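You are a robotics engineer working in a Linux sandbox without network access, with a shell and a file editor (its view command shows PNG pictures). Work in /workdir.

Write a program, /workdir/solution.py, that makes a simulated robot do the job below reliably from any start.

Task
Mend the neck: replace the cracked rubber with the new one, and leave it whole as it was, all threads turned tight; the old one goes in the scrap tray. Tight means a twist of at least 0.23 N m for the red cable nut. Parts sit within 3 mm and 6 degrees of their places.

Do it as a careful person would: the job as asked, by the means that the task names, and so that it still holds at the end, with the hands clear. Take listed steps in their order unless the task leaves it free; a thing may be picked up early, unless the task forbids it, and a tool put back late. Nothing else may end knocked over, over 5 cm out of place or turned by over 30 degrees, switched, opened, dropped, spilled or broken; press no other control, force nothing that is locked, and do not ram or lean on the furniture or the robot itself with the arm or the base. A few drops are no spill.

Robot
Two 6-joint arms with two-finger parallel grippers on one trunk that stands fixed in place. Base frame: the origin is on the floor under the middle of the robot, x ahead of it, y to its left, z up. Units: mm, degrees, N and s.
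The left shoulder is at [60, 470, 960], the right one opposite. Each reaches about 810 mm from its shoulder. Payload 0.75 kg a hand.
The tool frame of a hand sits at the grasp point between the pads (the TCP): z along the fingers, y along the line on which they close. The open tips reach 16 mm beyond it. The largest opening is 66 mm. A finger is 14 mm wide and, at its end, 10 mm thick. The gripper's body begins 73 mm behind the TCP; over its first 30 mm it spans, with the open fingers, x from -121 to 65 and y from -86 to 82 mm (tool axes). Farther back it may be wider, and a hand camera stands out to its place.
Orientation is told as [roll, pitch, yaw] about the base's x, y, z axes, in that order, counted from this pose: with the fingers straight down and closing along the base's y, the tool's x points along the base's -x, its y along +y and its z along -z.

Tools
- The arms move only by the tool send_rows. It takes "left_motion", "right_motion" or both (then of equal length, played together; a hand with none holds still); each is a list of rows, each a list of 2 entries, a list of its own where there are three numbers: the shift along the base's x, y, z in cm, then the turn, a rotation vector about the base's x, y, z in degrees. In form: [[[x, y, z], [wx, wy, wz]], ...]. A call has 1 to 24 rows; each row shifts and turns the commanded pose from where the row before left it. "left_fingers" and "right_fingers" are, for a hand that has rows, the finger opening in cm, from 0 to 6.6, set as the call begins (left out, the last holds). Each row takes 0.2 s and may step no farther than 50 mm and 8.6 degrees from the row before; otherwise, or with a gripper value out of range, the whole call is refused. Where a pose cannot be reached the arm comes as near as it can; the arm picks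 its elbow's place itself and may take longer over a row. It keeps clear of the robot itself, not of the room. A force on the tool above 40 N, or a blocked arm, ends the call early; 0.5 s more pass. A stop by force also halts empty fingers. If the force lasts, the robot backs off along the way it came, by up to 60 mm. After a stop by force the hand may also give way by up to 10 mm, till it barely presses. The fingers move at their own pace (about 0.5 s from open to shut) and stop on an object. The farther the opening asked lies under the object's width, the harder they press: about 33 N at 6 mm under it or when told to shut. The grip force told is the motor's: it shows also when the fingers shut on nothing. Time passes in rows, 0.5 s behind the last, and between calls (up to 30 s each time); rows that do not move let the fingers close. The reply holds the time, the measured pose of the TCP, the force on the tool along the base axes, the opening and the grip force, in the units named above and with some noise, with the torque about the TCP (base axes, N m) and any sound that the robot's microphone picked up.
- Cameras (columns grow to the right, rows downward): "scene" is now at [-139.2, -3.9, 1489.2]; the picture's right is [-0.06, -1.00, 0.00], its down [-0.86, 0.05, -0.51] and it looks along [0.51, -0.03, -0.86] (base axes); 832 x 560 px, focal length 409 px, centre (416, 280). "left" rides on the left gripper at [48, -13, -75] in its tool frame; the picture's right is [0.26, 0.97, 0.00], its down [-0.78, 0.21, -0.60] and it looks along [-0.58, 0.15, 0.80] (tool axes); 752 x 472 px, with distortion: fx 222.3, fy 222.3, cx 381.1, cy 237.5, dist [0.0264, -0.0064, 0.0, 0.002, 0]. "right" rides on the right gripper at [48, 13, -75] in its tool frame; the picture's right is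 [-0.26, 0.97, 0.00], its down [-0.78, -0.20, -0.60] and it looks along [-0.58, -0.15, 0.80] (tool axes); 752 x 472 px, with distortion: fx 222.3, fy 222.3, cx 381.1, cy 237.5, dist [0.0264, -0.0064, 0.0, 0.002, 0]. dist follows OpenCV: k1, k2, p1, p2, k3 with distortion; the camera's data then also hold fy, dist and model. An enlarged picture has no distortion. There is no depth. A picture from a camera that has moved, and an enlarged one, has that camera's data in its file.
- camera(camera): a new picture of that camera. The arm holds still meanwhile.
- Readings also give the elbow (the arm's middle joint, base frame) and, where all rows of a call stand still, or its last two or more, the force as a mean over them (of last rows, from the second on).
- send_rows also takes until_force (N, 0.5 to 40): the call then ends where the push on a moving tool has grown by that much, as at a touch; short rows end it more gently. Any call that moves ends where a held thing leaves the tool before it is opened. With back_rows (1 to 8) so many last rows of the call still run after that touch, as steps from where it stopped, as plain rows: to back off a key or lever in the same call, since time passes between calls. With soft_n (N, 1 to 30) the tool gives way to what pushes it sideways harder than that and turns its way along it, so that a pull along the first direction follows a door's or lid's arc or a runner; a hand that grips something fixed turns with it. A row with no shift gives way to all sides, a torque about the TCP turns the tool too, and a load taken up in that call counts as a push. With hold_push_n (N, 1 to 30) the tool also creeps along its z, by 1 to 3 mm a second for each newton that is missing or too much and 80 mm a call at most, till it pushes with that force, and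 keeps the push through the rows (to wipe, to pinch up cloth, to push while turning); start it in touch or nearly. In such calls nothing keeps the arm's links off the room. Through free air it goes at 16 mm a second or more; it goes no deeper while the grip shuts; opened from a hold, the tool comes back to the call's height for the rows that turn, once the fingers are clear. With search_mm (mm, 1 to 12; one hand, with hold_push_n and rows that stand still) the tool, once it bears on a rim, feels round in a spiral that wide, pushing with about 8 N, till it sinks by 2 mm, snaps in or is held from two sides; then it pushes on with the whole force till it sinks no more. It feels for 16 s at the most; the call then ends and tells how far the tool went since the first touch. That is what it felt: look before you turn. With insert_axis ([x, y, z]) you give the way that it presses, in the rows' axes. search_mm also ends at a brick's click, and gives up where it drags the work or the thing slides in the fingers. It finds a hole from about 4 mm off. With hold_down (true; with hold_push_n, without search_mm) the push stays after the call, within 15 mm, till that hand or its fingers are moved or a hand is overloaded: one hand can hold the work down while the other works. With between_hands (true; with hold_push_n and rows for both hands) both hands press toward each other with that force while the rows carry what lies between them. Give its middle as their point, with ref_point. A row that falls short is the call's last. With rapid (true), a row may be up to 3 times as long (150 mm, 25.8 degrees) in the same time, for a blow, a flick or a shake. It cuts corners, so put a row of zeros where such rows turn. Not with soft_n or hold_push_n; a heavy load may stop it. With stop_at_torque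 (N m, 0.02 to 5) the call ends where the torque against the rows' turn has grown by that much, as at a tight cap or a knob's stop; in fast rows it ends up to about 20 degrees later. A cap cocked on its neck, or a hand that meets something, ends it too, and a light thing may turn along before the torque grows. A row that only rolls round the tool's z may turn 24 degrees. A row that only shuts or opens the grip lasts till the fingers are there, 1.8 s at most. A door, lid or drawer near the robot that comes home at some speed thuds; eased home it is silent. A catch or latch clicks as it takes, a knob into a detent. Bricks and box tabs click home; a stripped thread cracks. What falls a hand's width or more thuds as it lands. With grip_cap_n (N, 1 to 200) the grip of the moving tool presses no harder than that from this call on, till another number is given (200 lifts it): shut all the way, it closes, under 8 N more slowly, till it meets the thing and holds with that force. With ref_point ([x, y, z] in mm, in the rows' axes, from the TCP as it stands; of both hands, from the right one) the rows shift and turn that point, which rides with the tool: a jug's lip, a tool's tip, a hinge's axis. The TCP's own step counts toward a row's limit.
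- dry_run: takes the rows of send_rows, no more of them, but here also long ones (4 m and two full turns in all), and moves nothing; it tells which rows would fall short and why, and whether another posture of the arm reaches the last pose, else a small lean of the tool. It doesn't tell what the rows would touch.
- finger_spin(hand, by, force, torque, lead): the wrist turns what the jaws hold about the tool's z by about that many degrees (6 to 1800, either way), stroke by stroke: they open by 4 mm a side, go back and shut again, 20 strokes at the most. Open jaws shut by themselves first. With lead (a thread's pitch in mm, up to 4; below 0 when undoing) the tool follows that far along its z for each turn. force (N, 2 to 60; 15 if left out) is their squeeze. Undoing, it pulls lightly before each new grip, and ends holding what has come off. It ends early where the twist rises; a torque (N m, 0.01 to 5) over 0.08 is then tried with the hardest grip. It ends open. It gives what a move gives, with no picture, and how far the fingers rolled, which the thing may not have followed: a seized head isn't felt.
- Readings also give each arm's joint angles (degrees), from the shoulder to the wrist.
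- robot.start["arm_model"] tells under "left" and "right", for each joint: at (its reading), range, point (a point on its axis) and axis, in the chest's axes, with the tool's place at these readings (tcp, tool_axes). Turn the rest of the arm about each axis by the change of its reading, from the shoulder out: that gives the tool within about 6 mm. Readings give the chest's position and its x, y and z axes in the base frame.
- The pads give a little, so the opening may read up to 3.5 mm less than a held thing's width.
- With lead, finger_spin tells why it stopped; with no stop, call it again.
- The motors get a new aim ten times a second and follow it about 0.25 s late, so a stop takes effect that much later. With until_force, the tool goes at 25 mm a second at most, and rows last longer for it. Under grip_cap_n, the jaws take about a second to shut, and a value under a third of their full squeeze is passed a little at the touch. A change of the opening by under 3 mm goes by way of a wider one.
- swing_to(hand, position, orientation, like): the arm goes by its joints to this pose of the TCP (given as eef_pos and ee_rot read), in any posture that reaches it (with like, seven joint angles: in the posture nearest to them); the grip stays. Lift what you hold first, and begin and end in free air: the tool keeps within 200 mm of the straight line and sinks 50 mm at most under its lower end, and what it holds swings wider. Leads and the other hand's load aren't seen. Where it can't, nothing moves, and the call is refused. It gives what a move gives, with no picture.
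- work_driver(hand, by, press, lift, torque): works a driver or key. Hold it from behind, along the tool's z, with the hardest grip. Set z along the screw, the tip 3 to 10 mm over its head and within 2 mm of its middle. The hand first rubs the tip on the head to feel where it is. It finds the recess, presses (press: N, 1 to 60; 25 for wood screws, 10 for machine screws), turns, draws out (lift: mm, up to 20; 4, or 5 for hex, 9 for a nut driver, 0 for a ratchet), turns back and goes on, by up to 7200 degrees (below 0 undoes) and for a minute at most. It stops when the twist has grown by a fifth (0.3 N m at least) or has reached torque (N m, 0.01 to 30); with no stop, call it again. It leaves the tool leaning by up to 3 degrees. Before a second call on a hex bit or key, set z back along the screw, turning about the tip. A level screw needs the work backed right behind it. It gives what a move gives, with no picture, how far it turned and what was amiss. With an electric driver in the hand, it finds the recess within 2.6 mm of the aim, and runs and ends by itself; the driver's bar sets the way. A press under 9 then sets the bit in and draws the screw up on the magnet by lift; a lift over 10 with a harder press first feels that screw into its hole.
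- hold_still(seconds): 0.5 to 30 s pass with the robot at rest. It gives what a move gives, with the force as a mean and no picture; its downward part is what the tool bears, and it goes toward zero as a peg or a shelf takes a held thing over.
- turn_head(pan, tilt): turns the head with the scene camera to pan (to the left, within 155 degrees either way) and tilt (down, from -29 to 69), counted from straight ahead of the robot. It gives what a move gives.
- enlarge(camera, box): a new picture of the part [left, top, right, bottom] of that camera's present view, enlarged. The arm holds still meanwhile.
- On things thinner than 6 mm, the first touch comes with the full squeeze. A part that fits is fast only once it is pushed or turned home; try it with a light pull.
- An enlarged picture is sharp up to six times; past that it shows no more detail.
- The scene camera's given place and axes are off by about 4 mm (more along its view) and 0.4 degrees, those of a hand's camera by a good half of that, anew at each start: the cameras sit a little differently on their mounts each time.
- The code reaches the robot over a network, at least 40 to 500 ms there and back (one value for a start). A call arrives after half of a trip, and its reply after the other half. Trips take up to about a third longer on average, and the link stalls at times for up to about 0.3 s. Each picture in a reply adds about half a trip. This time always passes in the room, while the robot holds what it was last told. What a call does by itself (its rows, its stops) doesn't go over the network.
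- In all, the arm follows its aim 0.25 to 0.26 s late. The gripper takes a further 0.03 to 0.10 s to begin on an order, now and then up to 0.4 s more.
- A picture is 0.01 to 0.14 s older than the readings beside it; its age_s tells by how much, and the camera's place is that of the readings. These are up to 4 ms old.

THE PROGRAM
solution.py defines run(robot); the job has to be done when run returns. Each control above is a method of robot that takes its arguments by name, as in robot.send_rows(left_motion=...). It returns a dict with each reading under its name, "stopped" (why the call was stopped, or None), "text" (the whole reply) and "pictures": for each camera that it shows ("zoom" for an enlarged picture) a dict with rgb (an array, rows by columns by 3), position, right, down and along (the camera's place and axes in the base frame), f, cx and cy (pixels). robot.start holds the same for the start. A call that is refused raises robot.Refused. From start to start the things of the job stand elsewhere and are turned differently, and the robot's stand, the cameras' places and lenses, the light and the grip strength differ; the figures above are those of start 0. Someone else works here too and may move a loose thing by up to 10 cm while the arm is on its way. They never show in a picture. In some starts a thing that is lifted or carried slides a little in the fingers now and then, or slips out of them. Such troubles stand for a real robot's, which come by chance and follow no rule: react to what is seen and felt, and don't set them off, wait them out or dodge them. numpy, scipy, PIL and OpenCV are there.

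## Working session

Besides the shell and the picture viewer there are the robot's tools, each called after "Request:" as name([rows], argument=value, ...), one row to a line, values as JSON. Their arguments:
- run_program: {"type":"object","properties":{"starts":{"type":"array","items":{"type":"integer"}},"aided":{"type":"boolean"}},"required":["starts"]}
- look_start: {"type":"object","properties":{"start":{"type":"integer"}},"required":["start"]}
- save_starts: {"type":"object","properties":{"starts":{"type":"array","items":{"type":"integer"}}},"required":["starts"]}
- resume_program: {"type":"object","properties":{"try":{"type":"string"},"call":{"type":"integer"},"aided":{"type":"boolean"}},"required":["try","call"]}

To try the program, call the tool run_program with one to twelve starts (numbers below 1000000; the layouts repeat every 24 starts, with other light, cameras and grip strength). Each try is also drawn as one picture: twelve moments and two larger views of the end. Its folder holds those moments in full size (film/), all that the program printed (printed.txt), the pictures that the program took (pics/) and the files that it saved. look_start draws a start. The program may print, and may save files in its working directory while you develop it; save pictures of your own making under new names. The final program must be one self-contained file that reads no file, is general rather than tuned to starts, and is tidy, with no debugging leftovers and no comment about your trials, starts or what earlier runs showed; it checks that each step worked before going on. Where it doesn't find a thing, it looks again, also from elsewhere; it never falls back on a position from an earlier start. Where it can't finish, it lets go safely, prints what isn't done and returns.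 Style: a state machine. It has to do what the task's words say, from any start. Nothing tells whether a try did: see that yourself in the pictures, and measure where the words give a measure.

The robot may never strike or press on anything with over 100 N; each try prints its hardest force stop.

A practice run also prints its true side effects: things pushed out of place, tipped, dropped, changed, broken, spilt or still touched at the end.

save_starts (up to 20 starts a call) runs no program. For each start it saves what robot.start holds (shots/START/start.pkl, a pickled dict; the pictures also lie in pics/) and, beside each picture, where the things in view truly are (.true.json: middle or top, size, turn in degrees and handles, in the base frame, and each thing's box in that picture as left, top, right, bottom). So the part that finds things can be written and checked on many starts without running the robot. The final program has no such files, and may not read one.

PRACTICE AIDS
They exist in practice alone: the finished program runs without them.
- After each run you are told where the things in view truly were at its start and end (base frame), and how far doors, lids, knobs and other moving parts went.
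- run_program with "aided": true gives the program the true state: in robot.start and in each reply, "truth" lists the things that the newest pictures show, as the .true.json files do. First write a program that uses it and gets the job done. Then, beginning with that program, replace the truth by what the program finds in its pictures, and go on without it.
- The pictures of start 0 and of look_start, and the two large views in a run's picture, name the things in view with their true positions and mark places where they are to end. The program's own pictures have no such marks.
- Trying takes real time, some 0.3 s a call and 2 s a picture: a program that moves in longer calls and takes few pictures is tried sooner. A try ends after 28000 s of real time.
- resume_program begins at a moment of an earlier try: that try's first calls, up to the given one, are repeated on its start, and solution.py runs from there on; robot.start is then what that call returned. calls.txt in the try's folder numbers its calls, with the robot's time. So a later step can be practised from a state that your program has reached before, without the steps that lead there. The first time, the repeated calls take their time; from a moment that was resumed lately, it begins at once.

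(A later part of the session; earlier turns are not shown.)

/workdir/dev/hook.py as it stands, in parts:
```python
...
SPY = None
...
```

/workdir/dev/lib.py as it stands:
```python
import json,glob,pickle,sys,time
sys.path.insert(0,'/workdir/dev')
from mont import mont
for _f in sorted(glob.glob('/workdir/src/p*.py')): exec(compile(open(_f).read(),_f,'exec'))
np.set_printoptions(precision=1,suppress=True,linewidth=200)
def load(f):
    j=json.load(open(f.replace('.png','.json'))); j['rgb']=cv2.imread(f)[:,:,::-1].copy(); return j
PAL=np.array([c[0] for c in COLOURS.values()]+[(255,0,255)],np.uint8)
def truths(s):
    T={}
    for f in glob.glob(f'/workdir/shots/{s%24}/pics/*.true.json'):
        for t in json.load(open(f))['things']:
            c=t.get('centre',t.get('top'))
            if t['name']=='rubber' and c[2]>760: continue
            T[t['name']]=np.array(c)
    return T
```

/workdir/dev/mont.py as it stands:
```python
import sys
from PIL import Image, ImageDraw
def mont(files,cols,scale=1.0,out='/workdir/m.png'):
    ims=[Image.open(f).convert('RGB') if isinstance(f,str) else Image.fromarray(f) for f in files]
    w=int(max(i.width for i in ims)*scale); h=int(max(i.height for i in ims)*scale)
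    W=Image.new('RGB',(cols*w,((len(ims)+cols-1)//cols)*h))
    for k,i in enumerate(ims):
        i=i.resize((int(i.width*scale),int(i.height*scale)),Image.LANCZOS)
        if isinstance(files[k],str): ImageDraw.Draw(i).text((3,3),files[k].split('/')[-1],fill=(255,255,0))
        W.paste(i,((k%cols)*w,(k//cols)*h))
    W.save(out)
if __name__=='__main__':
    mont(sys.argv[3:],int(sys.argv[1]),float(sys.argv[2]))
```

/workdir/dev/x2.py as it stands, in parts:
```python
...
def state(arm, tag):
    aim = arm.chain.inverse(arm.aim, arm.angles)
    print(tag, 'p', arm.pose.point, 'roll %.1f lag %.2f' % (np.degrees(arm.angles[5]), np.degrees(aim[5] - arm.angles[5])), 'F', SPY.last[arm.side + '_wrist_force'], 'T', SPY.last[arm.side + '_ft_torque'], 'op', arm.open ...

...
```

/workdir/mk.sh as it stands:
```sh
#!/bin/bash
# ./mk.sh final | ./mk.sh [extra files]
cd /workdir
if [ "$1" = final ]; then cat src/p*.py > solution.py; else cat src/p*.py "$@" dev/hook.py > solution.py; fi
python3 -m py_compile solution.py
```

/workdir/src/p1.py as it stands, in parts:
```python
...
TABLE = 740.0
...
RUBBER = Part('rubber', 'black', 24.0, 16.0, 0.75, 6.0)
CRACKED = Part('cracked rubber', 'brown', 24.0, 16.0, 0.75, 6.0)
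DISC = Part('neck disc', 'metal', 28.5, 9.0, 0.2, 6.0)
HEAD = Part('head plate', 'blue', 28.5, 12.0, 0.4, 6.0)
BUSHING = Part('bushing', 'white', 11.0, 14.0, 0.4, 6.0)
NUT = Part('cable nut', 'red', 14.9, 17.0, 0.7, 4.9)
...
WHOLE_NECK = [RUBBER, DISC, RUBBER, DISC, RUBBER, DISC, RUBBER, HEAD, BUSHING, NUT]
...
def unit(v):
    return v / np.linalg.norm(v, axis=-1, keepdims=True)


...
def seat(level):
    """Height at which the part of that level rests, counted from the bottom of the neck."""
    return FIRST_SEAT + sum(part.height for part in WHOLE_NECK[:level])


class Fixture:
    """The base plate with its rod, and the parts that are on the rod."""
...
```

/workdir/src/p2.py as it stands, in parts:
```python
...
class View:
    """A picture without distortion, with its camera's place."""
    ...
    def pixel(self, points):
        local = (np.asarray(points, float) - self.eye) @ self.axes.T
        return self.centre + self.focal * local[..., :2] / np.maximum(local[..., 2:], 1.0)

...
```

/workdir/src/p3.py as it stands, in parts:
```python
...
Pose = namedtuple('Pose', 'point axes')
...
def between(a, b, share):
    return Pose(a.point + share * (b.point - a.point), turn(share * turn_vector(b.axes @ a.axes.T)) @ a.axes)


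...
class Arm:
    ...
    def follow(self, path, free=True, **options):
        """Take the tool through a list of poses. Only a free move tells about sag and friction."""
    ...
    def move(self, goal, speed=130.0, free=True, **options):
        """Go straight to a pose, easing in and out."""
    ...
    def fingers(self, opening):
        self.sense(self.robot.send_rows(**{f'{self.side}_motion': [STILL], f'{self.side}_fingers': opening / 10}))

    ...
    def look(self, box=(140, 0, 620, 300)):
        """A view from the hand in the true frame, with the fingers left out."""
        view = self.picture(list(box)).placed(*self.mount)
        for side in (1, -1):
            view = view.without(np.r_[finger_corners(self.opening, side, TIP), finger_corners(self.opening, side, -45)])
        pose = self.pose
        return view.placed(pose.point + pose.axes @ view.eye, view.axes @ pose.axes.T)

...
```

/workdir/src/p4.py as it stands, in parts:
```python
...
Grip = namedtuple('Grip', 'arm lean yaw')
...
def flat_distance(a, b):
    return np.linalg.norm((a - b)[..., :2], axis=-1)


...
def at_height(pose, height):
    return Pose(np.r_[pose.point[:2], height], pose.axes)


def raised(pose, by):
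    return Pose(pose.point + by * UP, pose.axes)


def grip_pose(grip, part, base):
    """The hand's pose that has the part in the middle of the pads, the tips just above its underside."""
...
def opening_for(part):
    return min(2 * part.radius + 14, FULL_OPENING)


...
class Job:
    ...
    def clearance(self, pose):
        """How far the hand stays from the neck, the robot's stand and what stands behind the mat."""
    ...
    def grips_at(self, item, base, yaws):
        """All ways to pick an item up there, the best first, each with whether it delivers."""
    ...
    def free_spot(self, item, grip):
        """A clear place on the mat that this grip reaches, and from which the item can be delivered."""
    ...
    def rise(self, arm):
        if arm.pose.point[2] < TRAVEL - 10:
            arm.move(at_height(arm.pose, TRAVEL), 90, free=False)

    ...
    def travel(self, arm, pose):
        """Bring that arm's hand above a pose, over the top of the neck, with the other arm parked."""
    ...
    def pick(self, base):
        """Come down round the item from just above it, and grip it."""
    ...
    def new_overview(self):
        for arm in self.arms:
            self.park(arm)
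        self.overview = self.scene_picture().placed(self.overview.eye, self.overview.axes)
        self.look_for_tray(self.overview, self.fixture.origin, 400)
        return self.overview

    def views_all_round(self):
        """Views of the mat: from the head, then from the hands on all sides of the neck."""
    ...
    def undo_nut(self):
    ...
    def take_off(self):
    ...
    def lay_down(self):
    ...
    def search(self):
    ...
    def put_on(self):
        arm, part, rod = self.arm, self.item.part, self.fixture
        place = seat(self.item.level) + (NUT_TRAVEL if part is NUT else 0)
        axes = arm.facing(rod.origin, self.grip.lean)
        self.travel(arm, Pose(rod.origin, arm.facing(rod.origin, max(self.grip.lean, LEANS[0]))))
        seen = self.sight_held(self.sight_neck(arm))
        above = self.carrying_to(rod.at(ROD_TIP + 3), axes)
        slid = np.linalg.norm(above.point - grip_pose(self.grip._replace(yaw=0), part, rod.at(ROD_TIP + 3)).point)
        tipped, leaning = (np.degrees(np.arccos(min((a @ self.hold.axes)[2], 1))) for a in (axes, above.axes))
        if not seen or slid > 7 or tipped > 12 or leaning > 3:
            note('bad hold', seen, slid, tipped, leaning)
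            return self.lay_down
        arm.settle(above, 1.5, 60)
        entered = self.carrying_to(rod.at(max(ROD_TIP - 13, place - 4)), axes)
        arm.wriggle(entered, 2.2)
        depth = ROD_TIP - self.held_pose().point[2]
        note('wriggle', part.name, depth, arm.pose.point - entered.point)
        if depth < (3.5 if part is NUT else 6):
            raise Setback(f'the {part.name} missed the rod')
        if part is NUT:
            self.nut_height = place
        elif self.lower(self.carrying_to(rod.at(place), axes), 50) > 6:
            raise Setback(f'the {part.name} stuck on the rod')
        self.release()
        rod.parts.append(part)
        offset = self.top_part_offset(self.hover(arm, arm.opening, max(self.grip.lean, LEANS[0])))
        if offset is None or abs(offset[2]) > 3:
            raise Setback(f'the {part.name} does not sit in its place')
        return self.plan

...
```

```bash
cd /workdir && cp -r src dev/src_014 && python3 dev/mont.py 3 0.6 runs/014_start13/fit_0306_046.jpg runs/014_start13/fit_0326_048.jpg runs/014_start13/fit_0364_053.jpg runs/014_start17/fit_0335*.jpg runs/014_start13/fit_0314_047.jpg runs/014_start13/fit_0285*.jpg 2>&1 | tail -2; sed -n '/^124 /,/^136 /p' runs/014_start7/log.txt | grep -E "top|spot|Setback" | cut -c1-120; grep -B3 -A1 "neck does not" runs/014_start13/log.txt | cut -c1-150
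```

```text
124 t242 Setback in take_off: stopped in row 10 (right hand): the held thing left the tool; the commanded pose is now th
129 t248 top rubber [ 0.4 -0.2 -0.2] [-0.1  0.1 57. ] 0.95 0.92
133 t253 top rubber [ 0.5 -0.4 -0.8] [-0.2 -0.3 57. ] 0.96 0.94
149 t290 top neck disc [ 0.   0.  -0.1] [-0.7 -0.2 57. ] 1.0 1.0
166 t328 top cracked rubber [ 0.1  0.  -0.3] [-0.2 -0.1 57. ] 0.81 0.97
190 t375 spot rubber [417.3  97.2   0. ] 1.0
204 t406 Setback in put_on: the rubber missed the rod
218 t431 top rubber [ 0.4  0.3 -0.6] [-0.1  0.6 57. ] 0.97 0.92
223 t439 spot neck disc [493.5  87.3   0. ] 1.0
243 t479 top neck disc [-0.   0.1  0.1] [-0.6 -0.4 57. ] 0.98 1.0
249 t492 spot rubber [ 293.2 -212.1    0. ] 1.0
265 t526 top rubber [ 0.1 -0.  -0.2] [-0.5 -0.3 57. ] 0.95 0.94
270 t534 spot head plate [324.2 104.2   0. ] 1.0
285 t567 Setback in put_on: 6.609999999999999 is not a number from 0 to 6.6
290 t571 top head plate [ 0.1 -0.  -0.1] [-0.2 -0.  57. ] 0.97 0.86
295 t581 spot bushing [ 294.1 -133.2    0. ] 1.0
312 t614 top bushing [-0.  -0.1  0.1] [-0.1 -0.1 57. ] 0.95 1.0
317 t623 spot cable nut [ 335.1 -164.4    0. ] 1.0
332 t654 top cable nut [-0.5  0.1 -0.3] [-0.3 -0.3 57. ] 1.0 0.97
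336 t658 top cable nut [-0.4  0.2 -0.4] [ 0.   0.1 57. ] 1.0 1.0
395 t775 roll stop stopped in row 7 (right hand): the torque grew by the amount asked; the commanded pose is now the mea
402 t786 roll stop stopped in row 4 (right hand): the torque grew by the amount asked; the commanded pose is now the mea
409 t798 top cable nut [-0.2  0.1 -0.2] [ 0.5  0.1 57. ] 0.99 1.0
194 t380   mv [  0   0 -69] err [0.7 1.5 2.5] 0.3 F [0 1 0] op 46.3
196 t384   mv [  0   0 101] err [-0.1 -0.6 -3.6] 0.3 F [0 0 0] op 62.4
198 t386   mv [0 1 3] err [ 0.2 -0.1 -2.4] 0.3 F [0 0 0] op 62.4
200 t387 Setback in put_on: the neck does not look as it should
200 t387 == recover
```

View /workdir/m.png

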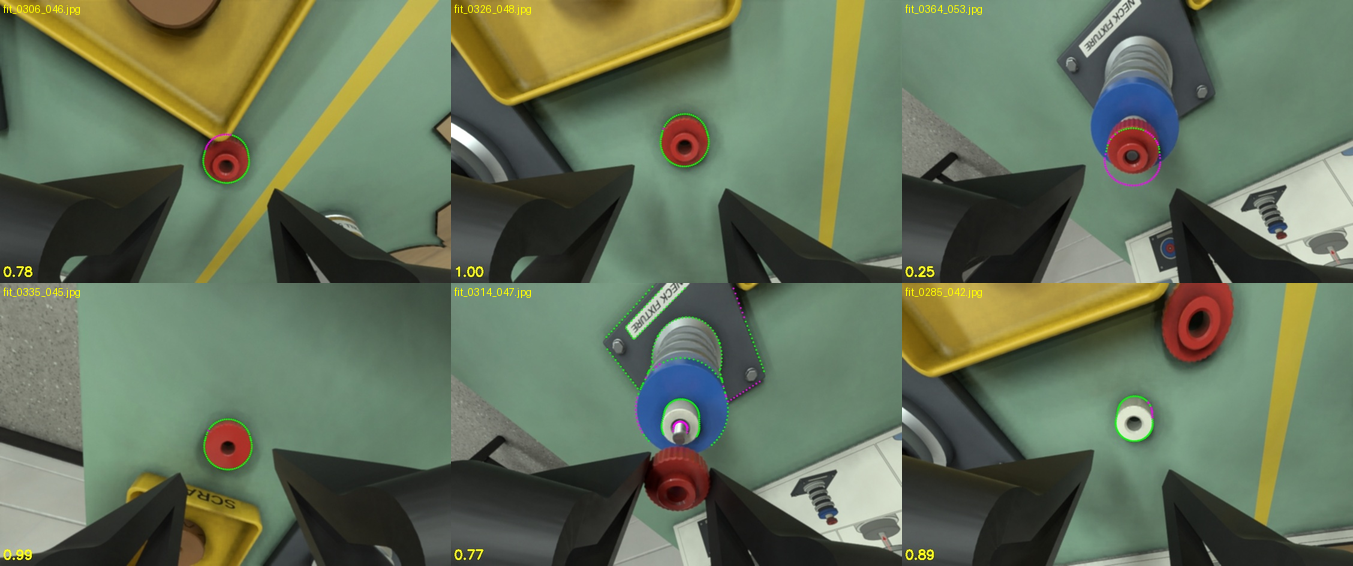

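```bash
cd /workdir && sed -i 's/offset = self.top_part_offset(self.hover(arm, arm.opening, max(self.grip.lean, LEANS\[0\])))/offset = self.top_part_offset(self.hover(arm, opening_for(part), max(self.grip.lean, LEANS[0])))/' src/p4.py && cat > dev/x_drop.py <<'E'

_note = note
NAMES = {'cable nut': 'red cable nut', 'bushing': 'cable bushing', 'head plate': 'blue head plate'}
def run(robot):
    import random
    global note
    rnd = random.Random(int(abs(robot.start['left_eef_pos'][0]) * 10))
    note = lambda *a: None
    job = Job(robot); state = job.survey
    while state != job.undo_nut: state = state()
    job.undo_nut()
    def things():
        T = SPY.last.get('truth') or []
        return T['things'] if isinstance(T, dict) else T
    known = []
    def truth(item):
        name = NAMES.get(item.part.name, item.part.name); best = None
        for t in things():
            if t['name'] != name: continue
            c = np.array(t['centre'])
            on = flat_distance(c, job.fixture.origin) < 4
            if on and c[2] < seat(item.level): continue
            if not on and any(o is not item and o.part is item.part and o.base is not None and flat_distance(c, o.base) < 20 for o in job.items): continue
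            best = t
        return best
    def drop(item, kind):
        arm = job.arm; p = arm.pose
        a = rnd.uniform(0, 2 * np.pi); way = np.array([np.cos(a), np.sin(a), 0])
        if kind == 'rod':
            job.rise(arm); p = arm.pose
            w = job.free_spot(item, job.grip); way = unit((w[0] - job.fixture.origin) * [1, 1, 0])
            d = rnd.choice([rnd.uniform(0, 10), rnd.uniform(10, 40), rnd.uniform(40, 90), rnd.uniform(90, 130)])
            arm.move(Pose(p.point + d * way, p.axes), 160); goal = Pose(arm.pose.point + 25 * way, p.axes)
        else:
            d = rnd.uniform(60, 190); arm.move(at_height(p, TABLE + d), 70, free=False); goal = raised(arm.pose, 14)
        try:
            arm.follow([between(arm.pose, goal, s) for s in (0.5, 1)], free=False, **{arm.side + '_fingers': min(6.6, item.part.radius / 5 + 0.6)})
        except Setback as e: pass
        job.hold = None; robot.hold_still(seconds=2)
        job.new_overview(); t = truth(item)
        if t is None:
            for v in job.views_all_round():
                t = truth(item)
                if t: break
        print('DROP', item.part.name, kind, round(d), '->', t and ((np.array(t['centre']) - job.fixture.origin).round().tolist(), t['tilt']), 'from', (p.point + (kind == 'rod') * d * way - job.fixture.origin)[:2].round())
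        return t
    for item in job.items[:4:-1] + [job.scrap]:
        job.item = item; kind = 'rod'; held = item.part is NUT
        for k in range(4):
            try:
                if kind == 'rod' and not held: job.take_off()
                held = False
                t = drop(item, kind)
                if t is None: break
                c = np.array(t['centre'])
                if flat_distance(c, job.fixture.origin) < 5:
                    job.fixture.parts.append(item.part)
                    if item.part is NUT: job.undo_nut(); held = True
                    if k == 3:
                        if not held: job.take_off()
                        job.lay_down()
                    continue
                item.base = np.r_[c[:2], TABLE]; kind = 'table'
                lean = 12 if flat_distance(c, job.fixture.origin) > 100 else 30
                grip = Grip(min(job.arms, key=lambda a: flat_distance(a.chain.shoulder, c)), lean, 0)
                pose = grip_pose(grip, item.part, item.base)
                if t['tilt'] > 3 or c[2] > 752:
                    job.travel(grip.arm, pose); grip.arm.fingers(66)
                    if job.clearance(raised(pose, 60)) > 12: grip.arm.move(raised(pose, 60))
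                    v = grip.arm.look(); pickle.dump((v, t, job.fixture.origin, job.fixture.axes, len(job.fixture.parts)), open(f'tumble_{len(SPY.log)}.pkl', 'wb'))
                flat = (t['tilt'] < 3 or t['tilt'] > 177) and c[2] < 751
                ways = job.grips_at(item, item.base, range(-75, 76, 15))
                if not flat or k == 3 or not ways: break
                job.grip = ways[0][0]; pose = grip_pose(job.grip, item.part, item.base)
                job.travel(job.grip.arm, pose); job.arm.fingers(opening_for(item.part)); job.pick(item.base)
            except (Setback, robot.Refused) as e:
                print('Setback', e); job.hold = None; job.arm.fingers(66); job.rise(job.arm); break
    print('done')
E
sed -i 's/pickle.dump((v, t, job.fixture.origin/pickle.dump((v.__dict__, t, job.fixture.origin/' dev/x_drop.py; ./mk.sh dev/x_drop.py
```

```text
(no output)
```

Request:
run_program(starts=[0,2,3,9,14,20], aided=true)

```text
start 0: the program ran to its end; ended at 420 s after 205 calls; force stops 1, the hardest at 40 N; side effects: none; picture: runs/015_start0/film.png
truly, at the start (base frame, mm): rubber middle [435.0, 123.0, 780.0], turned -90.0 degrees; neck disc middle [435.0, 123.0, 792.0], turned -90.0 degrees; rubber middle [435.0, 123.0, 805.0], turned -90.0 degrees; neck disc middle [435.0, 123.0, 817.0], turned -90.0 degrees; rubber middle [555.0, 186.0, 748.0], turned 151.0 degrees; neck disc middle [435.0, 123.0, 842.0], turned -90.0 degrees; rubber middle [435.0, 123.0, 855.0], turned -90.0 degrees; blue head plate middle [435.0, 123.0, 869.0], turned -90.0 degrees; cable bushing middle [435.0, 123.0, 882.0], turned -90.0 degrees; red cable nut middle [435.0, 123.0, 897.0], turned -90.0 degrees; cracked rubber middle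 [435.0, 123.0, 830.0], turned -90.0 degrees; neck scrap top [475.0, -22.0, 744.0], turned -90.0 degrees; load cell middle [469.0, 423.0, 758.0], turned -90.0 degrees; brown mailer right inner wall middle [329.0, 440.0, 741.0], turned to -0.0 degrees (shut 90.0, open 0.0); brown mailer right wall top middle [329.0, 467.0, 741.0], turned to -0.0 degrees (shut 90.0, open 0.0); scrap tray middle [475.0, -22.0, 752.0], turned -90.0 degrees
truly, at the end (base frame, mm): rubber middle [435.0, 123.0, 780.0], turned -90.0 degrees; neck disc middle [435.0, 123.0, 792.0], turned -90.0 degrees; rubber middle [435.0, 123.0, 805.0], turned -90.0 degrees; neck disc middle [435.0, 123.0, 817.0], turned -89.0 degrees; rubber middle [555.0, 186.0, 748.0], turned 151.0 degrees; neck disc middle [600.0, 258.0, 744.0], turned 91.0 degrees; rubber middle [310.0, 317.0, 748.0], turned -140.0 degrees; blue head plate middle [368.0, 233.0, 746.0], turned 74.0 degrees; cable bushing middle [482.0, 292.0, 747.0], turned -32.0 degrees; red cable nut middle [488.0, 385.0, 748.0], turned -53.0 degrees; cracked rubber middle [435.0, 123.0, 830.0], turned -89.0 degrees; neck scrap top [475.0, -22.0, 744.0], turned -90.0 degrees; scrap tray middle [475.0, -22.0, 752.0], turned -90.0 degrees; leaflet middle [756.0, 134.0, 873.0], turned -85.0 degrees; load cell middle [469.0, 423.0, 758.0], turned -90.0 degrees; brown mailer right inner wall middle [329.0, 440.0, 741.0], turned to -0.0 degrees (shut 90.0, open 0.0)
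truly, parts that move: brown mailer right inner wall turns from 90 (shut) to 0 (open) degrees: -0 at the start, -0 to -0 on the way, -0 at the end; brown mailer right wall top turns from 90 (shut) to 0 (open) degrees: -0 at the start, -0 to -0 on the way, -0 at the end; brown mailer right front ear turns from 90 (shut) to 0 (open) degrees: -0 at the start, -0 to -0 on the way, -0 at the end; brown mailer right outer wall turns from 90 (shut) to 0 (open) degrees: -0 at the start, -0 to -0 on the way, -0 at the end; brown mailer right lid wing turns from 90 (shut) to 0 (open) degrees: 0 at the start, 0 to 0 on the way, 0 at the end; brown mailer right back ear turns from 90 (shut) to 0 (open) degrees: 0 at the start, 0 to 0 on the way, 0 at the end
204 t418 Setback the neck does not look as it should
205 t420 done

start 2: the program ran to its end; ended at 577 s after 257 calls; force stops 0; side effects: none; picture: runs/015_start2/film.png
truly, at the start (base frame, mm): rubber middle [435.0, 73.0, 780.0], turned -90.0 degrees; neck disc middle [435.0, 73.0, 792.0], turned -90.0 degrees; rubber middle [435.0, 73.0, 805.0], turned -90.0 degrees; neck disc middle [435.0, 73.0, 817.0], turned -90.0 degrees; rubber middle [377.0, 196.0, 748.0], turned -12.0 degrees; neck disc middle [435.0, 73.0, 842.0], turned -90.0 degrees; rubber middle [435.0, 73.0, 855.0], turned -90.0 degrees; blue head plate middle [435.0, 73.0, 869.0], turned -90.0 degrees; cable bushing middle [435.0, 73.0, 882.0], turned -90.0 degrees; red cable nut middle [435.0, 73.0, 897.0], turned -90.0 degrees; cracked rubber middle [435.0, 73.0, 830.0], turned -90.0 degrees; neck scrap top [475.0, -72.0, 744.0], turned -90.0 degrees; scrap tray middle [475.0, -72.0, 752.0], turned -90.0 degrees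; brown mailer right inner wall middle [329.0, 390.0, 741.0], turned to -0.0 degrees (shut 90.0, open 0.0); brown mailer right wall top middle [329.0, 417.0, 741.0], turned to -0.0 degrees (shut 90.0, open 0.0); load cell middle [469.0, 373.0, 758.0], turned -90.0 degrees
truly, at the end (base frame, mm): rubber middle [435.0, 73.0, 780.0], turned -90.0 degrees; neck disc middle [435.0, 73.0, 792.0], turned -90.0 degrees; rubber middle [435.0, 73.0, 805.0], turned -90.0 degrees; neck disc middle [435.0, 73.0, 817.0], turned -90.0 degrees; rubber middle [377.0, 196.0, 748.0], turned -12.0 degrees; neck disc middle [435.0, 73.0, 842.0], turned -90.0 degrees; rubber middle [668.0, 533.0, 764.0], turned 72.0 degrees; blue head plate middle [444.0, 175.0, 746.0], turned 53.0 degrees; cable bushing middle [360.0, 161.0, 751.0], turned -173.0 degrees; red cable nut middle [637.0, 381.0, 748.0], turned -100.0 degrees; cracked rubber middle [435.0, 73.0, 830.0], turned -90.0 degrees; neck scrap top [475.0, -72.0, 744.0], turned -90.0 degrees; scrap tray middle [475.0, -72.0, 752.0], turned -90.0 degrees; leaflet middle [692.0, 70.0, 873.0], turned -89.0 degrees; load cell middle [469.0, 373.0, 758.0], turned -90.0 degrees; brown mailer right inner wall middle [329.0, 390.0, 741.0], turned to -0.0 degrees (shut 90.0, open 0.0)
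truly, parts that move: brown mailer right inner wall turns from 90 (shut) to 0 (open) degrees: -0 at the start, -0 to -0 on the way, -0 at the end; brown mailer right wall top turns from 90 (shut) to 0 (open) degrees: -0 at the start, -0 to -0 on the way, -0 at the end; brown mailer right front ear turns from 90 (shut) to 0 (open) degrees: -0 at the start, -0 to -0 on the way, -0 at the end; brown mailer right outer wall turns from 90 (shut) to 0 (open) degrees: -0 at the start, -0 to -0 on the way, -0 at the end; brown mailer right lid wing turns from 90 (shut) to 0 (open) degrees: 0 at the start, 0 to 0 on the way, 0 at the end; brown mailer tuck flap turns from 90 (shut) to 0 (open) degrees: -0 at the start, -0 to -0 on the way, -0 at the end; brown mailer lid turns from 90 (shut) to 0 (open) degrees: -0 at the start, -0 to -0 on the way, -0 at the end
256 t575 Setback the neck does not look as it should
257 t577 done

start 3: the program ran to its end; ended at 353 s after 190 calls; force stops 0; side effects: neck top on the floor; neck worn on the floor; neck worn was dropped, not set down; picture: runs/015_start3/film.png
truly, at the start (base frame, mm): rubber middle [485.0, 73.0, 780.0], turned -90.0 degrees; neck disc middle [485.0, 73.0, 792.0], turned -90.0 degrees; rubber middle [485.0, 73.0, 805.0], turned -90.0 degrees; neck disc middle [485.0, 73.0, 817.0], turned -90.0 degrees; rubber middle [368.0, 256.0, 748.0], turned 126.0 degrees; neck disc middle [485.0, 73.0, 842.0], turned -90.0 degrees; rubber middle [485.0, 73.0, 855.0], turned -90.0 degrees; blue head plate middle [485.0, 73.0, 869.0], turned -90.0 degrees; cable bushing middle [485.0, 73.0, 882.0], turned -90.0 degrees; red cable nut middle [485.0, 73.0, 897.0], turned -90.0 degrees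; cracked rubber middle [485.0, 73.0, 830.0], turned -90.0 degrees; neck scrap top [525.0, -72.0, 744.0], turned -90.0 degrees; brown mailer right inner wall middle [379.0, 390.0, 741.0], turned to -0.0 degrees (shut 90.0, open 0.0); brown mailer right wall top middle [379.0, 417.0, 741.0], turned to -0.0 degrees (shut 90.0, open 0.0); load cell middle [519.0, 373.0, 758.0], turned -90.0 degrees; brown mailer right outer wall middle [379.0, 445.0, 741.0], turned to -0.0 degrees (shut 90.0, open 0.0)
truly, at the end (base frame, mm): rubber middle [485.0, 73.0, 780.0], turned -90.0 degrees; neck disc middle [485.0, 73.0, 792.0], turned -90.0 degrees; rubber middle [485.0, 73.0, 805.0], turned -90.0 degrees; neck disc middle [485.0, 73.0, 817.0], turned -90.0 degrees; rubber middle [367.0, 256.0, 748.0], turned 126.0 degrees; neck disc middle [649.0, 100.0, 768.0], turned -173.0 degrees; rubber middle [494.0, 177.0, 748.0], turned -90.0 degrees; blue head plate middle [570.0, 1186.0, 6.0], turned 57.0 degrees; cable bushing middle [399.0, 218.0, 747.0], turned -153.0 degrees; red cable nut middle [578.0, 230.0, 748.0], turned 77.0 degrees; neck scrap top [525.0, -72.0, 744.0], turned -90.0 degrees; brown mailer right front ear middle [312.0, 454.0, 742.0], turned to 0.0 degrees (shut 90.0, open 0.0); brown mailer right inner wall middle [379.0, 390.0, 742.0], turned to 0.1 degrees (shut 90.0, open 0.0); brown mailer right wall top middle [379.0, 417.0, 742.0], turned to -0.0 degrees (shut 90.0, open 0.0); brown mailer right outer wall middle [379.0, 445.0, 742.0], turned to 0.0 degrees (shut 90.0, open 0.0); brown mailer front wall middle [311.0, 543.0, 742.0], turned to -0.0 degrees (shut 90.0, open 0.0)
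truly, parts that move: brown mailer right inner wall turns from 90 (shut) to 0 (open) degrees: -0 at the start, -0 to 0.1 on the way, 0.1 at the end; brown mailer right wall top turns from 90 (shut) to 0 (open) degrees: -0 at the start, -0 to -0 on the way, -0 at the end; brown mailer right outer wall turns from 90 (shut) to 0 (open) degrees: -0 at the start, -0 to -0 on the way, 0 at the end; brown mailer right front ear turns from 90 (shut) to 0 (open) degrees: -0 at the start, -0 to -0 on the way, 0 at the end; brown mailer right lid wing turns from 90 (shut) to 0 (open) degrees: 0 at the start, 0 to 0 on the way, 0 at the end; brown mailer front wall turns from 90 (shut) to 0 (open) degrees: -0 at the start, -0 to -0 on the way, -0 at the end
189 t352 Setback the place is out of reach
190 t353 done

start 9: the program ran to its end; ended at 488 s after 248 calls; force stops 0; side effects: neck worn was dropped, not set down; picture: runs/015_start9/film.png
truly, at the start (base frame, mm): rubber middle [435.0, 23.0, 780.0], turned -90.0 degrees; neck disc middle [435.0, 23.0, 792.0], turned -90.0 degrees; rubber middle [435.0, 23.0, 805.0], turned -90.0 degrees; neck disc middle [435.0, 23.0, 817.0], turned -90.0 degrees; rubber middle [358.0, 126.0, 748.0], turned -35.0 degrees; neck disc middle [435.0, 23.0, 842.0], turned -90.0 degrees; rubber middle [435.0, 23.0, 855.0], turned -90.0 degrees; blue head plate middle [435.0, 23.0, 869.0], turned -90.0 degrees; cable bushing middle [435.0, 23.0, 882.0], turned -90.0 degrees; red cable nut middle [435.0, 23.0, 897.0], turned -90.0 degrees; cracked rubber middle [435.0, 23.0, 830.0], turned -90.0 degrees; neck scrap top [475.0, -122.0, 744.0], turned -90.0 degrees; brown mailer right inner wall middle [329.0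, 340.0, 741.0], turned to -0.0 degrees (shut 90.0, open 0.0); scrap tray middle [475.0, -122.0, 752.0], turned -90.0 degrees; load cell middle [469.0, 323.0, 758.0], turned -90.0 degrees; brown mailer right wall top middle [329.0, 367.0, 741.0], turned to -0.0 degrees (shut 90.0, open 0.0)
truly, at the end (base frame, mm): rubber middle [435.0, 23.0, 780.0], turned -90.0 degrees; neck disc middle [435.0, 23.0, 792.0], turned -90.0 degrees; rubber middle [435.0, 23.0, 805.0], turned -90.0 degrees; neck disc middle [435.0, 23.0, 817.0], turned -90.0 degrees; rubber middle [358.0, 126.0, 748.0], turned -35.0 degrees; neck disc middle [553.0, 110.0, 744.0], turned -57.0 degrees; rubber middle [215.0, 24.0, 764.0], turned -124.0 degrees; blue head plate middle [459.0, 148.0, 756.0], turned -75.0 degrees; cable bushing middle [408.0, 183.0, 751.0], turned -156.0 degrees; red cable nut middle [474.0, 167.0, 751.0], turned 45.0 degrees; cracked rubber middle [383.0, -84.0, 748.0], turned -90.0 degrees; neck scrap top [475.0, -122.0, 744.0], turned -90.0 degrees; brown mailer right front ear middle [262.0, 404.0, 741.0], turned to -0.0 degrees (shut 90.0, open 0.0); brown mailer right outer wall middle [329.0, 395.0, 741.0], turned to -0.0 degrees (shut 90.0, open 0.0); brown mailer front wall middle [261.0, 493.0, 741.0], turned to 0.0 degrees (shut 90.0, open 0.0); brown mailer right wall top middle [329.0, 367.0, 741.0], turned to -0.0 degrees (shut 90.0, open 0.0)
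truly, parts that move: brown mailer right inner wall turns from 90 (shut) to 0 (open) degrees: -0 at the start, -0 to -0 on the way, -0 at the end; brown mailer right wall top turns from 90 (shut) to 0 (open) degrees: -0 at the start, -0 to -0 on the way, -0 at the end; brown mailer right front ear turns from 90 (shut) to 0 (open) degrees: -0 at the start, -0 to -0 on the way, -0 at the end; brown mailer right outer wall turns from 90 (shut) to 0 (open) degrees: -0 at the start, -0 to -0 on the way, -0 at the end; brown mailer front wall turns from 90 (shut) to 0 (open) degrees: 0 at the start, 0 to 0 on the way, 0 at the end; brown mailer right back ear turns from 90 (shut) to 0 (open) degrees: 0 at the start, 0 to 0 on the way, 0 at the end; brown mailer right lid wing turns from 90 (shut) to 0 (open) degrees: 0 at the start, 0 to 0 on the way, 0 at the end
248 t488 DROP cracked rubber table 164 -> ([-47.0, -100.0, 748.0], 0) from [ -53. -100.]
248 t488 done

start 14: the program ran to its end; ended at 527 s after 253 calls; force stops 0; side effects: none; picture: runs/015_start14/film.png
truly, at the start (base frame, mm): rubber middle [435.0, -27.0, 780.0], turned -90.0 degrees; neck disc middle [435.0, -27.0, 792.0], turned -90.0 degrees; rubber middle [435.0, -27.0, 805.0], turned -90.0 degrees; neck disc middle [435.0, -27.0, 817.0], turned -90.0 degrees; rubber middle [376.0, 134.0, 748.0], turned 47.0 degrees; neck disc middle [435.0, -27.0, 842.0], turned -90.0 degrees; rubber middle [435.0, -27.0, 855.0], turned -90.0 degrees; blue head plate middle [435.0, -27.0, 869.0], turned -90.0 degrees; cable bushing middle [435.0, -27.0, 882.0], turned -90.0 degrees; red cable nut middle [435.0, -27.0, 897.0], turned -90.0 degrees; cracked rubber middle [435.0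, -27.0, 830.0], turned -90.0 degrees; neck scrap top [475.0, -172.0, 744.0], turned -90.0 degrees; scrap tray middle [475.0, -172.0, 752.0], turned -90.0 degrees; brown mailer right inner wall middle [329.0, 290.0, 741.0], turned to -0.0 degrees (shut 90.0, open 0.0); brown mailer right wall top middle [329.0, 317.0, 741.0], turned to -0.0 degrees (shut 90.0, open 0.0); load cell middle [469.0, 273.0, 758.0], turned -90.0 degrees
truly, at the end (base frame, mm): neck disc middle [435.0, -27.0, 792.0], turned -90.0 degrees; rubber middle [435.0, -27.0, 805.0], turned -90.0 degrees; neck disc middle [435.0, -27.0, 817.0], turned -90.0 degrees; rubber middle [376.0, 134.0, 748.0], turned 47.0 degrees; neck disc middle [447.0, 108.0, 744.0], turned -83.0 degrees; rubber middle [640.0, 585.0, 764.0], turned 90.0 degrees; blue head plate middle [343.0, -115.0, 746.0], turned -91.0 degrees; cable bushing middle [383.0, -64.0, 762.0], turned -76.0 degrees; red cable nut middle [334.0, -180.0, 748.0], turned 130.0 degrees; cracked rubber middle [435.0, -27.0, 830.0], turned -90.0 degrees; neck scrap top [475.0, -173.0, 744.0], turned -89.0 degrees; scrap tray middle [475.0, -173.0, 752.0], turned -89.0 degrees; leaflet middle [740.0, -22.0, 873.0], turned -89.0 degrees; brown mailer front wall middle [261.0, 443.0, 741.0], turned to 0.0 degrees (shut 90.0, open 0.0); brown mailer right front ear middle [262.0, 354.0, 741.0], turned to -0.0 degrees (shut 90.0, open 0.0); brown mailer middle [329.0, 443.0, 741.0], turned -90.0 degrees
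truly, parts that move: brown mailer right inner wall turns from 90 (shut) to 0 (open) degrees: -0 at the start, -0 to -0 on the way, -0 at the end; brown mailer right wall top turns from 90 (shut) to 0 (open) degrees: -0 at the start, -0 to -0 on the way, -0 at the end; brown mailer front wall turns from 90 (shut) to 0 (open) degrees: 0 at the start, 0 to 0 on the way, 0 at the end; brown mailer right front ear turns from 90 (shut) to 0 (open) degrees: -0 at the start, -0 to -0 on the way, -0 at the end; brown mailer right outer wall turns from 90 (shut) to 0 (open) degrees: -0 at the start, -0 to -0 on the way, -0 at the end; brown mailer tuck flap turns from 90 (shut) to 0 (open) degrees: -0 at the start, -0 to -0 on the way, -0 at the end; brown mailer left lid wing turns from 90 (shut) to 0 (open) degrees: 0 at the start, 0 to 0 on the way, 0 at the end; brown mailer lid turns from 90 (shut) to 0 (open) degrees: -0 at the start, -0 to -0 on the way, -0 at the end
252 t525 Setback the neck does not look as it should
253 t527 done

start 20: the program ran to its end; ended at 18 s after 11 calls; force stops 0; side effects: none; picture: runs/015_start20/film.png
truly, at the start (base frame, mm): rubber middle [435.0, -77.0, 780.0], turned -90.0 degrees; neck disc middle [435.0, -77.0, 792.0], turned -90.0 degrees; rubber middle [435.0, -77.0, 805.0], turned -90.0 degrees; neck disc middle [435.0, -77.0, 817.0], turned -90.0 degrees; rubber middle [464.0, 112.0, 748.0], turned 131.0 degrees; neck disc middle [435.0, -77.0, 842.0], turned -90.0 degrees; rubber middle [435.0, -77.0, 855.0], turned -90.0 degrees; blue head plate middle [435.0, -77.0, 869.0], turned -90.0 degrees; cable bushing middle [435.0, -77.0, 882.0], turned -90.0 degrees; red cable nut middle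 [435.0, -77.0, 897.0], turned -90.0 degrees; cracked rubber middle [435.0, -77.0, 830.0], turned -90.0 degrees; neck scrap top [475.0, -222.0, 744.0], turned -90.0 degrees; scrap tray middle [475.0, -222.0, 752.0], turned -90.0 degrees; brown mailer right inner wall middle [329.0, 240.0, 741.0], turned to -0.0 degrees (shut 90.0, open 0.0); brown mailer right wall top middle [329.0, 267.0, 741.0], turned to -0.0 degrees (shut 90.0, open 0.0); load cell middle [469.0, 223.0, 758.0], turned -90.0 degrees
truly, at the end (base frame, mm): rubber middle [435.0, -77.0, 780.0], turned -90.0 degrees; neck disc middle [435.0, -77.0, 792.0], turned -90.0 degrees; rubber middle [435.0, -77.0, 805.0], turned -90.0 degrees; neck disc middle [435.0, -77.0, 817.0], turned -90.0 degrees; rubber middle [464.0, 112.0, 748.0], turned 131.0 degrees; neck disc middle [435.0, -77.0, 842.0], turned -90.0 degrees; rubber middle [435.0, -77.0, 855.0], turned -90.0 degrees; blue head plate middle [435.0, -77.0, 869.0], turned -90.0 degrees; cable bushing middle [435.0, -77.0, 882.0], turned -90.0 degrees; red cable nut middle [435.0, -77.0, 897.0], turned -90.0 degrees; cracked rubber middle [435.0, -77.0, 830.0], turned -90.0 degrees; neck scrap top [475.0, -222.0, 744.0], turned -90.0 degrees; leaflet middle [674.0, -55.0, 873.0], turned -93.0 degrees; load cell middle [469.0, 223.0, 758.0], turned -90.0 degrees; scrap tray middle [475.0, -222.0, 752.0], turned -90.0 degrees; brown mailer right inner wall middle [329.0, 240.0, 741.0], turned to -0.0 degrees (shut 90.0, open 0.0)
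truly, parts that move: brown mailer right inner wall turns from 90 (shut) to 0 (open) degrees: -0 at the start, -0 to -0 on the way, -0 at the end; brown mailer right wall top turns from 90 (shut) to 0 (open) degrees: -0 at the start, -0 to -0 on the way, -0 at the end; brown mailer front wall turns from 90 (shut) to 0 (open) degrees: 0 at the start, 0 to 0 on the way, 0 at the end; brown mailer left front ear turns from 90 (shut) to 0 (open) degrees: -0 at the start, -0 to -0 on the way, -0 at the end; brown mailer right front ear turns from 90 (shut) to 0 (open) degrees: -0 at the start, -0 to -0 on the way, -0 at the end
CRASH
    raise Setback('the fingers cannot be made out')
<run_path>.Setback: the fingers cannot be made out
```

```bash
cd /workdir; grep -hE "DROP|Setback" runs/015_start*/log.txt | cut -d' ' -f3- | sed 's/\.0//g; s/DROP //; s/ from.*//' | sort | cut -c1-90; ls runs/015_start*/tumble* | wc -l; ls runs/015_start20 | tr '\n' ' '
```

```text
  raise Setback('the fingers cannot be made out')
Setback stopped in row 5 (left hand): the force on the tool passed its limit at 40 N (the 
Setback the fingers did not get the neck disc
Setback the fingers did not get the rubber
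Setback the fingers met something beside the cable nut
Setback the fingers met something beside the cable nut
Setback the fingers met something beside the head plate
Setback the fingers met something beside the head plate
Setback the fingers met something beside the head plate
Setback the fingers met something beside the rubber
Setback the neck does not look as it should
Setback the neck does not look as it should
Setback the neck does not look as it should
Setback the place is out of reach
Setback the place is out of reach
bushing rod 128 -> ([-19, 132, 747], 0)
bushing rod 16 -> ([-5, 15, 882], 0)
bushing rod 17 -> ([-6, 14, 882], 0)
bushing rod 23 -> ([10, 20, 882], 0)
bushing rod 47 -> ([-41, -40, 762], 18)
bushing table 179 -> ([-22, 167, 751], 90)
cable nut rod 10 -> ([180, 300, 748], 0)
cable nut rod 21 -> ([73, 146, 748], 180)
cable nut rod 74 -> ([-68, -129, 748], 180)
cable nut rod 79 -> ([48, 264, 748], 180)
cable nut rod 9 -> ([4, 30, 890], 92)
cable nut table 139 -> ([210, 332, 748], 180)
cable nut table 143 -> ([197, 303, 748], 180)
cable nut table 186 -> ([197, 312, 748], 180)
cable nut table 74 -> ([-80, -152, 748], 180)
cracked rubber rod 124 -> ([-54, -104, 748], 0)
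cracked rubber rod 55 -> ([-3610, -2172, 24], 90)
cracked rubber table 138 -> ([-52, -100, 748], 0)
cracked rubber table 159 -> ([-55, -101, 748], 0)
cracked rubber table 164 -> ([-47, -100, 748], 0)
fingers cannot be made out
head plate rod 118 -> ([-83, -75, 746], 0)
head plate rod 14 -> ([74, 1110, 6], 180)
head plate rod 31 -> ([14, 92, 746], 180)
head plate rod 56 -> ([29, 132, 756], 23)
head plate table 136 -> ([1, 99, 746], 180)
head plate table 163 -> ([-82, -93, 746], 0)
neck disc rod 121 -> ([21, 119, 744], 0)
neck disc rod 2 -> ([-17, 42, 781], 90)
neck disc rod 4 -> ([-5, -5, 842], 0)
neck disc rod 6 -> ([175, 135, 744], 0)
neck disc rod 72 -> ([127, 107, 744], 180)
neck disc table 101 -> ([167, 130, 744], 0)
neck disc table 122 -> ([19, 125, 744], 0)
neck disc table 134 -> ([23, 132, 744], 0)
neck disc table 145 -> ([170, 133, 744], 0)
neck disc table 147 -> ([161, 135, 744], 0)
neck disc table 76 -> ([20, 128, 744], 0)
rubber rod 107 -> ([-5, 102, 748], 0)
rubber rod 18 -> ([228, 455, 764], 90)
rubber rod 55 -> ([-215, 8, 764], 90)
rubber rod 6 -> ([216, 609, 764], 90)
22
calls.txt film film.png fit_0007_001.jpg fit_0007_002.jpg fit_0011_003.jpg log.pkl log.txt pics printed.txt solution.py 
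```

```bash
cd /workdir && python3 dev/mont.py 3 0.6 runs/015_start20/fit_0011_003.jpg runs/014_start13/fit_0200_*.jpg $(ls runs/015_start0/fit_* | tail -1) $(ls runs/015_start2/fit_* | tail -1) $(ls runs/015_start14/fit_* | tail -1) runs/014_start13/fit_0182*; grep -h "neck 0\|neck 1" runs/014_start{7,13,17}/log.txt | sed 's/.*neck \([01][.0-9]*\) .*change \(\[[^]]*\]\).*/\1 \2/' | tr -d ' \n' | sed 's/\]/] /g' | cut -c1-100; python3 - <<'E'
import re,numpy as np,glob
for f in sorted(glob.glob('/workdir/runs/014_*/log.txt')):
    st=None;R={}
    L=open(f).read().split('\n')
    for i,l in enumerate(L):
        if '== ' in l: st=l.split('== ')[1]
        m=re.search(r'neck ([01][.\d]*) .*change \[([^]]*)\]',l)
        if m and st!='calibrate': R.setdefault('held' if 'held' in L[i+1] else 'other',[]).append([float(m[1])]+[float(x) for x in m[2].split()])
    for k,v in R.items(): v=np.array(v); print(f[-18:-8],k,'share',np.sort(v[:,0])[:4],'xy change',np.sort(np.hypot(v[:,1],v[:,2])).round(1))
E
```

```text
0.82[5.2-1.45.4] 0.87[9.32.60.1] 0.87[-0.2-0.20.3] 0.73[-0.0.1-0.9] 0.7[0.1-0.20.2] 0.78[-0.30.20.2]
14_start13 other share [0.6  0.6  0.62 0.62] xy change [0.1 0.1 0.1 0.1 0.2 0.3 0.3 0.3 0.4 0.4 0.4 0.4 0.4 0.4 0.4 0.4 0.4 0.5
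 0.5 0.5 0.5 0.6 0.8 0.9 1.5 1.7]
14_start13 held share [0.6  0.66 0.77 0.77] xy change [0.  0.  0.1 0.1 0.1 0.1 0.3 0.3 0.6 2.1]
14_start17 other share [0.61 0.67 0.67 0.67] xy change [0.2 0.2 0.4 0.4 0.5 0.5 0.6 0.6 0.7 0.8 0.9 0.9 1.3 2.2 2.3 3. ]
14_start17 held share [0.72 0.74 0.86 0.88] xy change [0.1 0.2 0.3 0.4 1.1 2.5]
014_start7 other share [0.62 0.66 0.66 0.66] xy change [0.1 0.1 0.1 0.2 0.3 0.4 0.4 0.4 0.4 0.6 0.6 0.7 0.8 0.8 0.9 1.8]
014_start7 held share [0.71 0.74 0.81 0.84] xy change [0.  0.1 0.1 0.1 0.4 1.4 1.7]
```

View /workdir/m.png

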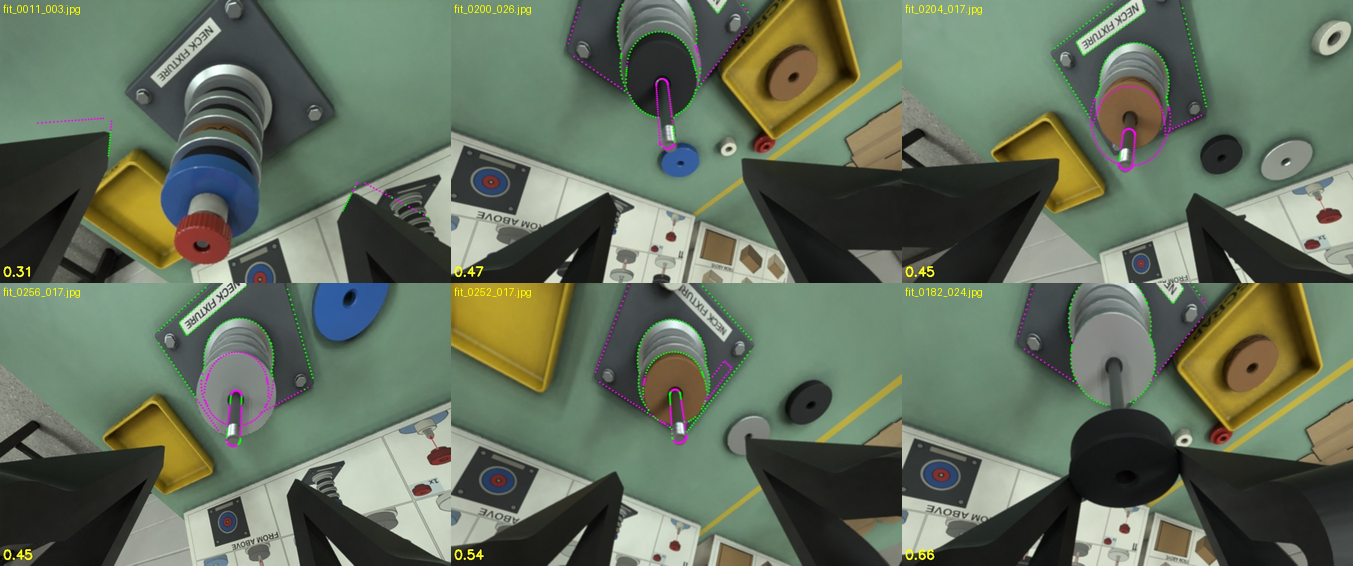

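```bash
cd /workdir && mkdir -p tumble && for f in runs/015_start*/tumble_*.pkl; do s=$(echo $f | sed 's/.*start\([0-9]*\)\/tumble_/\1_/'); cp $f tumble/$s; done; cat > dev/tumlib.py <<'E'
exec(open('/workdir/dev/lib.py').read())
PARTS={'red cable nut':NUT,'cable bushing':BUSHING,'blue head plate':HEAD,'rubber':RUBBER,'neck disc':DISC,'cracked rubber':CRACKED}
def tumbles(pat='*'):
    for f in sorted(glob.glob(f'/workdir/tumble/{pat}.pkl')):
        d,t,o,ax,n=pickle.load(open(f,'rb')); v=View.__new__(View); v.__dict__.update(d)
        fx=Fixture(o,0,WHOLE_NECK[:n]); fx.axes=ax
        if n>4: fx.parts[4]=CRACKED
        yield f.split('/')[-1][:-4],v,t,fx
def sheet(tiles,cols):
    while len(tiles)%cols: tiles.append(tiles[0]*0)
    cv2.imwrite('/workdir/m.png',np.vstack([np.hstack(tiles[i:i+cols]) for i in range(0,len(tiles),cols)]))
def crop(im,c,h=90,size=220):
    M=np.array([[size/(2*h),0,size/2-c[0]*size/(2*h)],[0,size/(2*h),size/2-c[1]*size/(2*h)]]); return cv2.warpAffine(im,M,(size,size))
E
python3 - <<'E'
exec(open('/workdir/dev/tumlib.py').read())
T=[]
for n,v,t,fx in tumbles():
    im=crop(np.clip(v.image,0,255).astype(np.uint8)[:,:,::-1],v.pixel(t['centre']),100)
    cv2.putText(im,f"{n} {t['tilt']} z{t['centre'][2]:.0f}",(2,14),0,0.45,(0,255,255),1); T.append(im)
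sheet(T,6)
E
```

```text
(no output)
```

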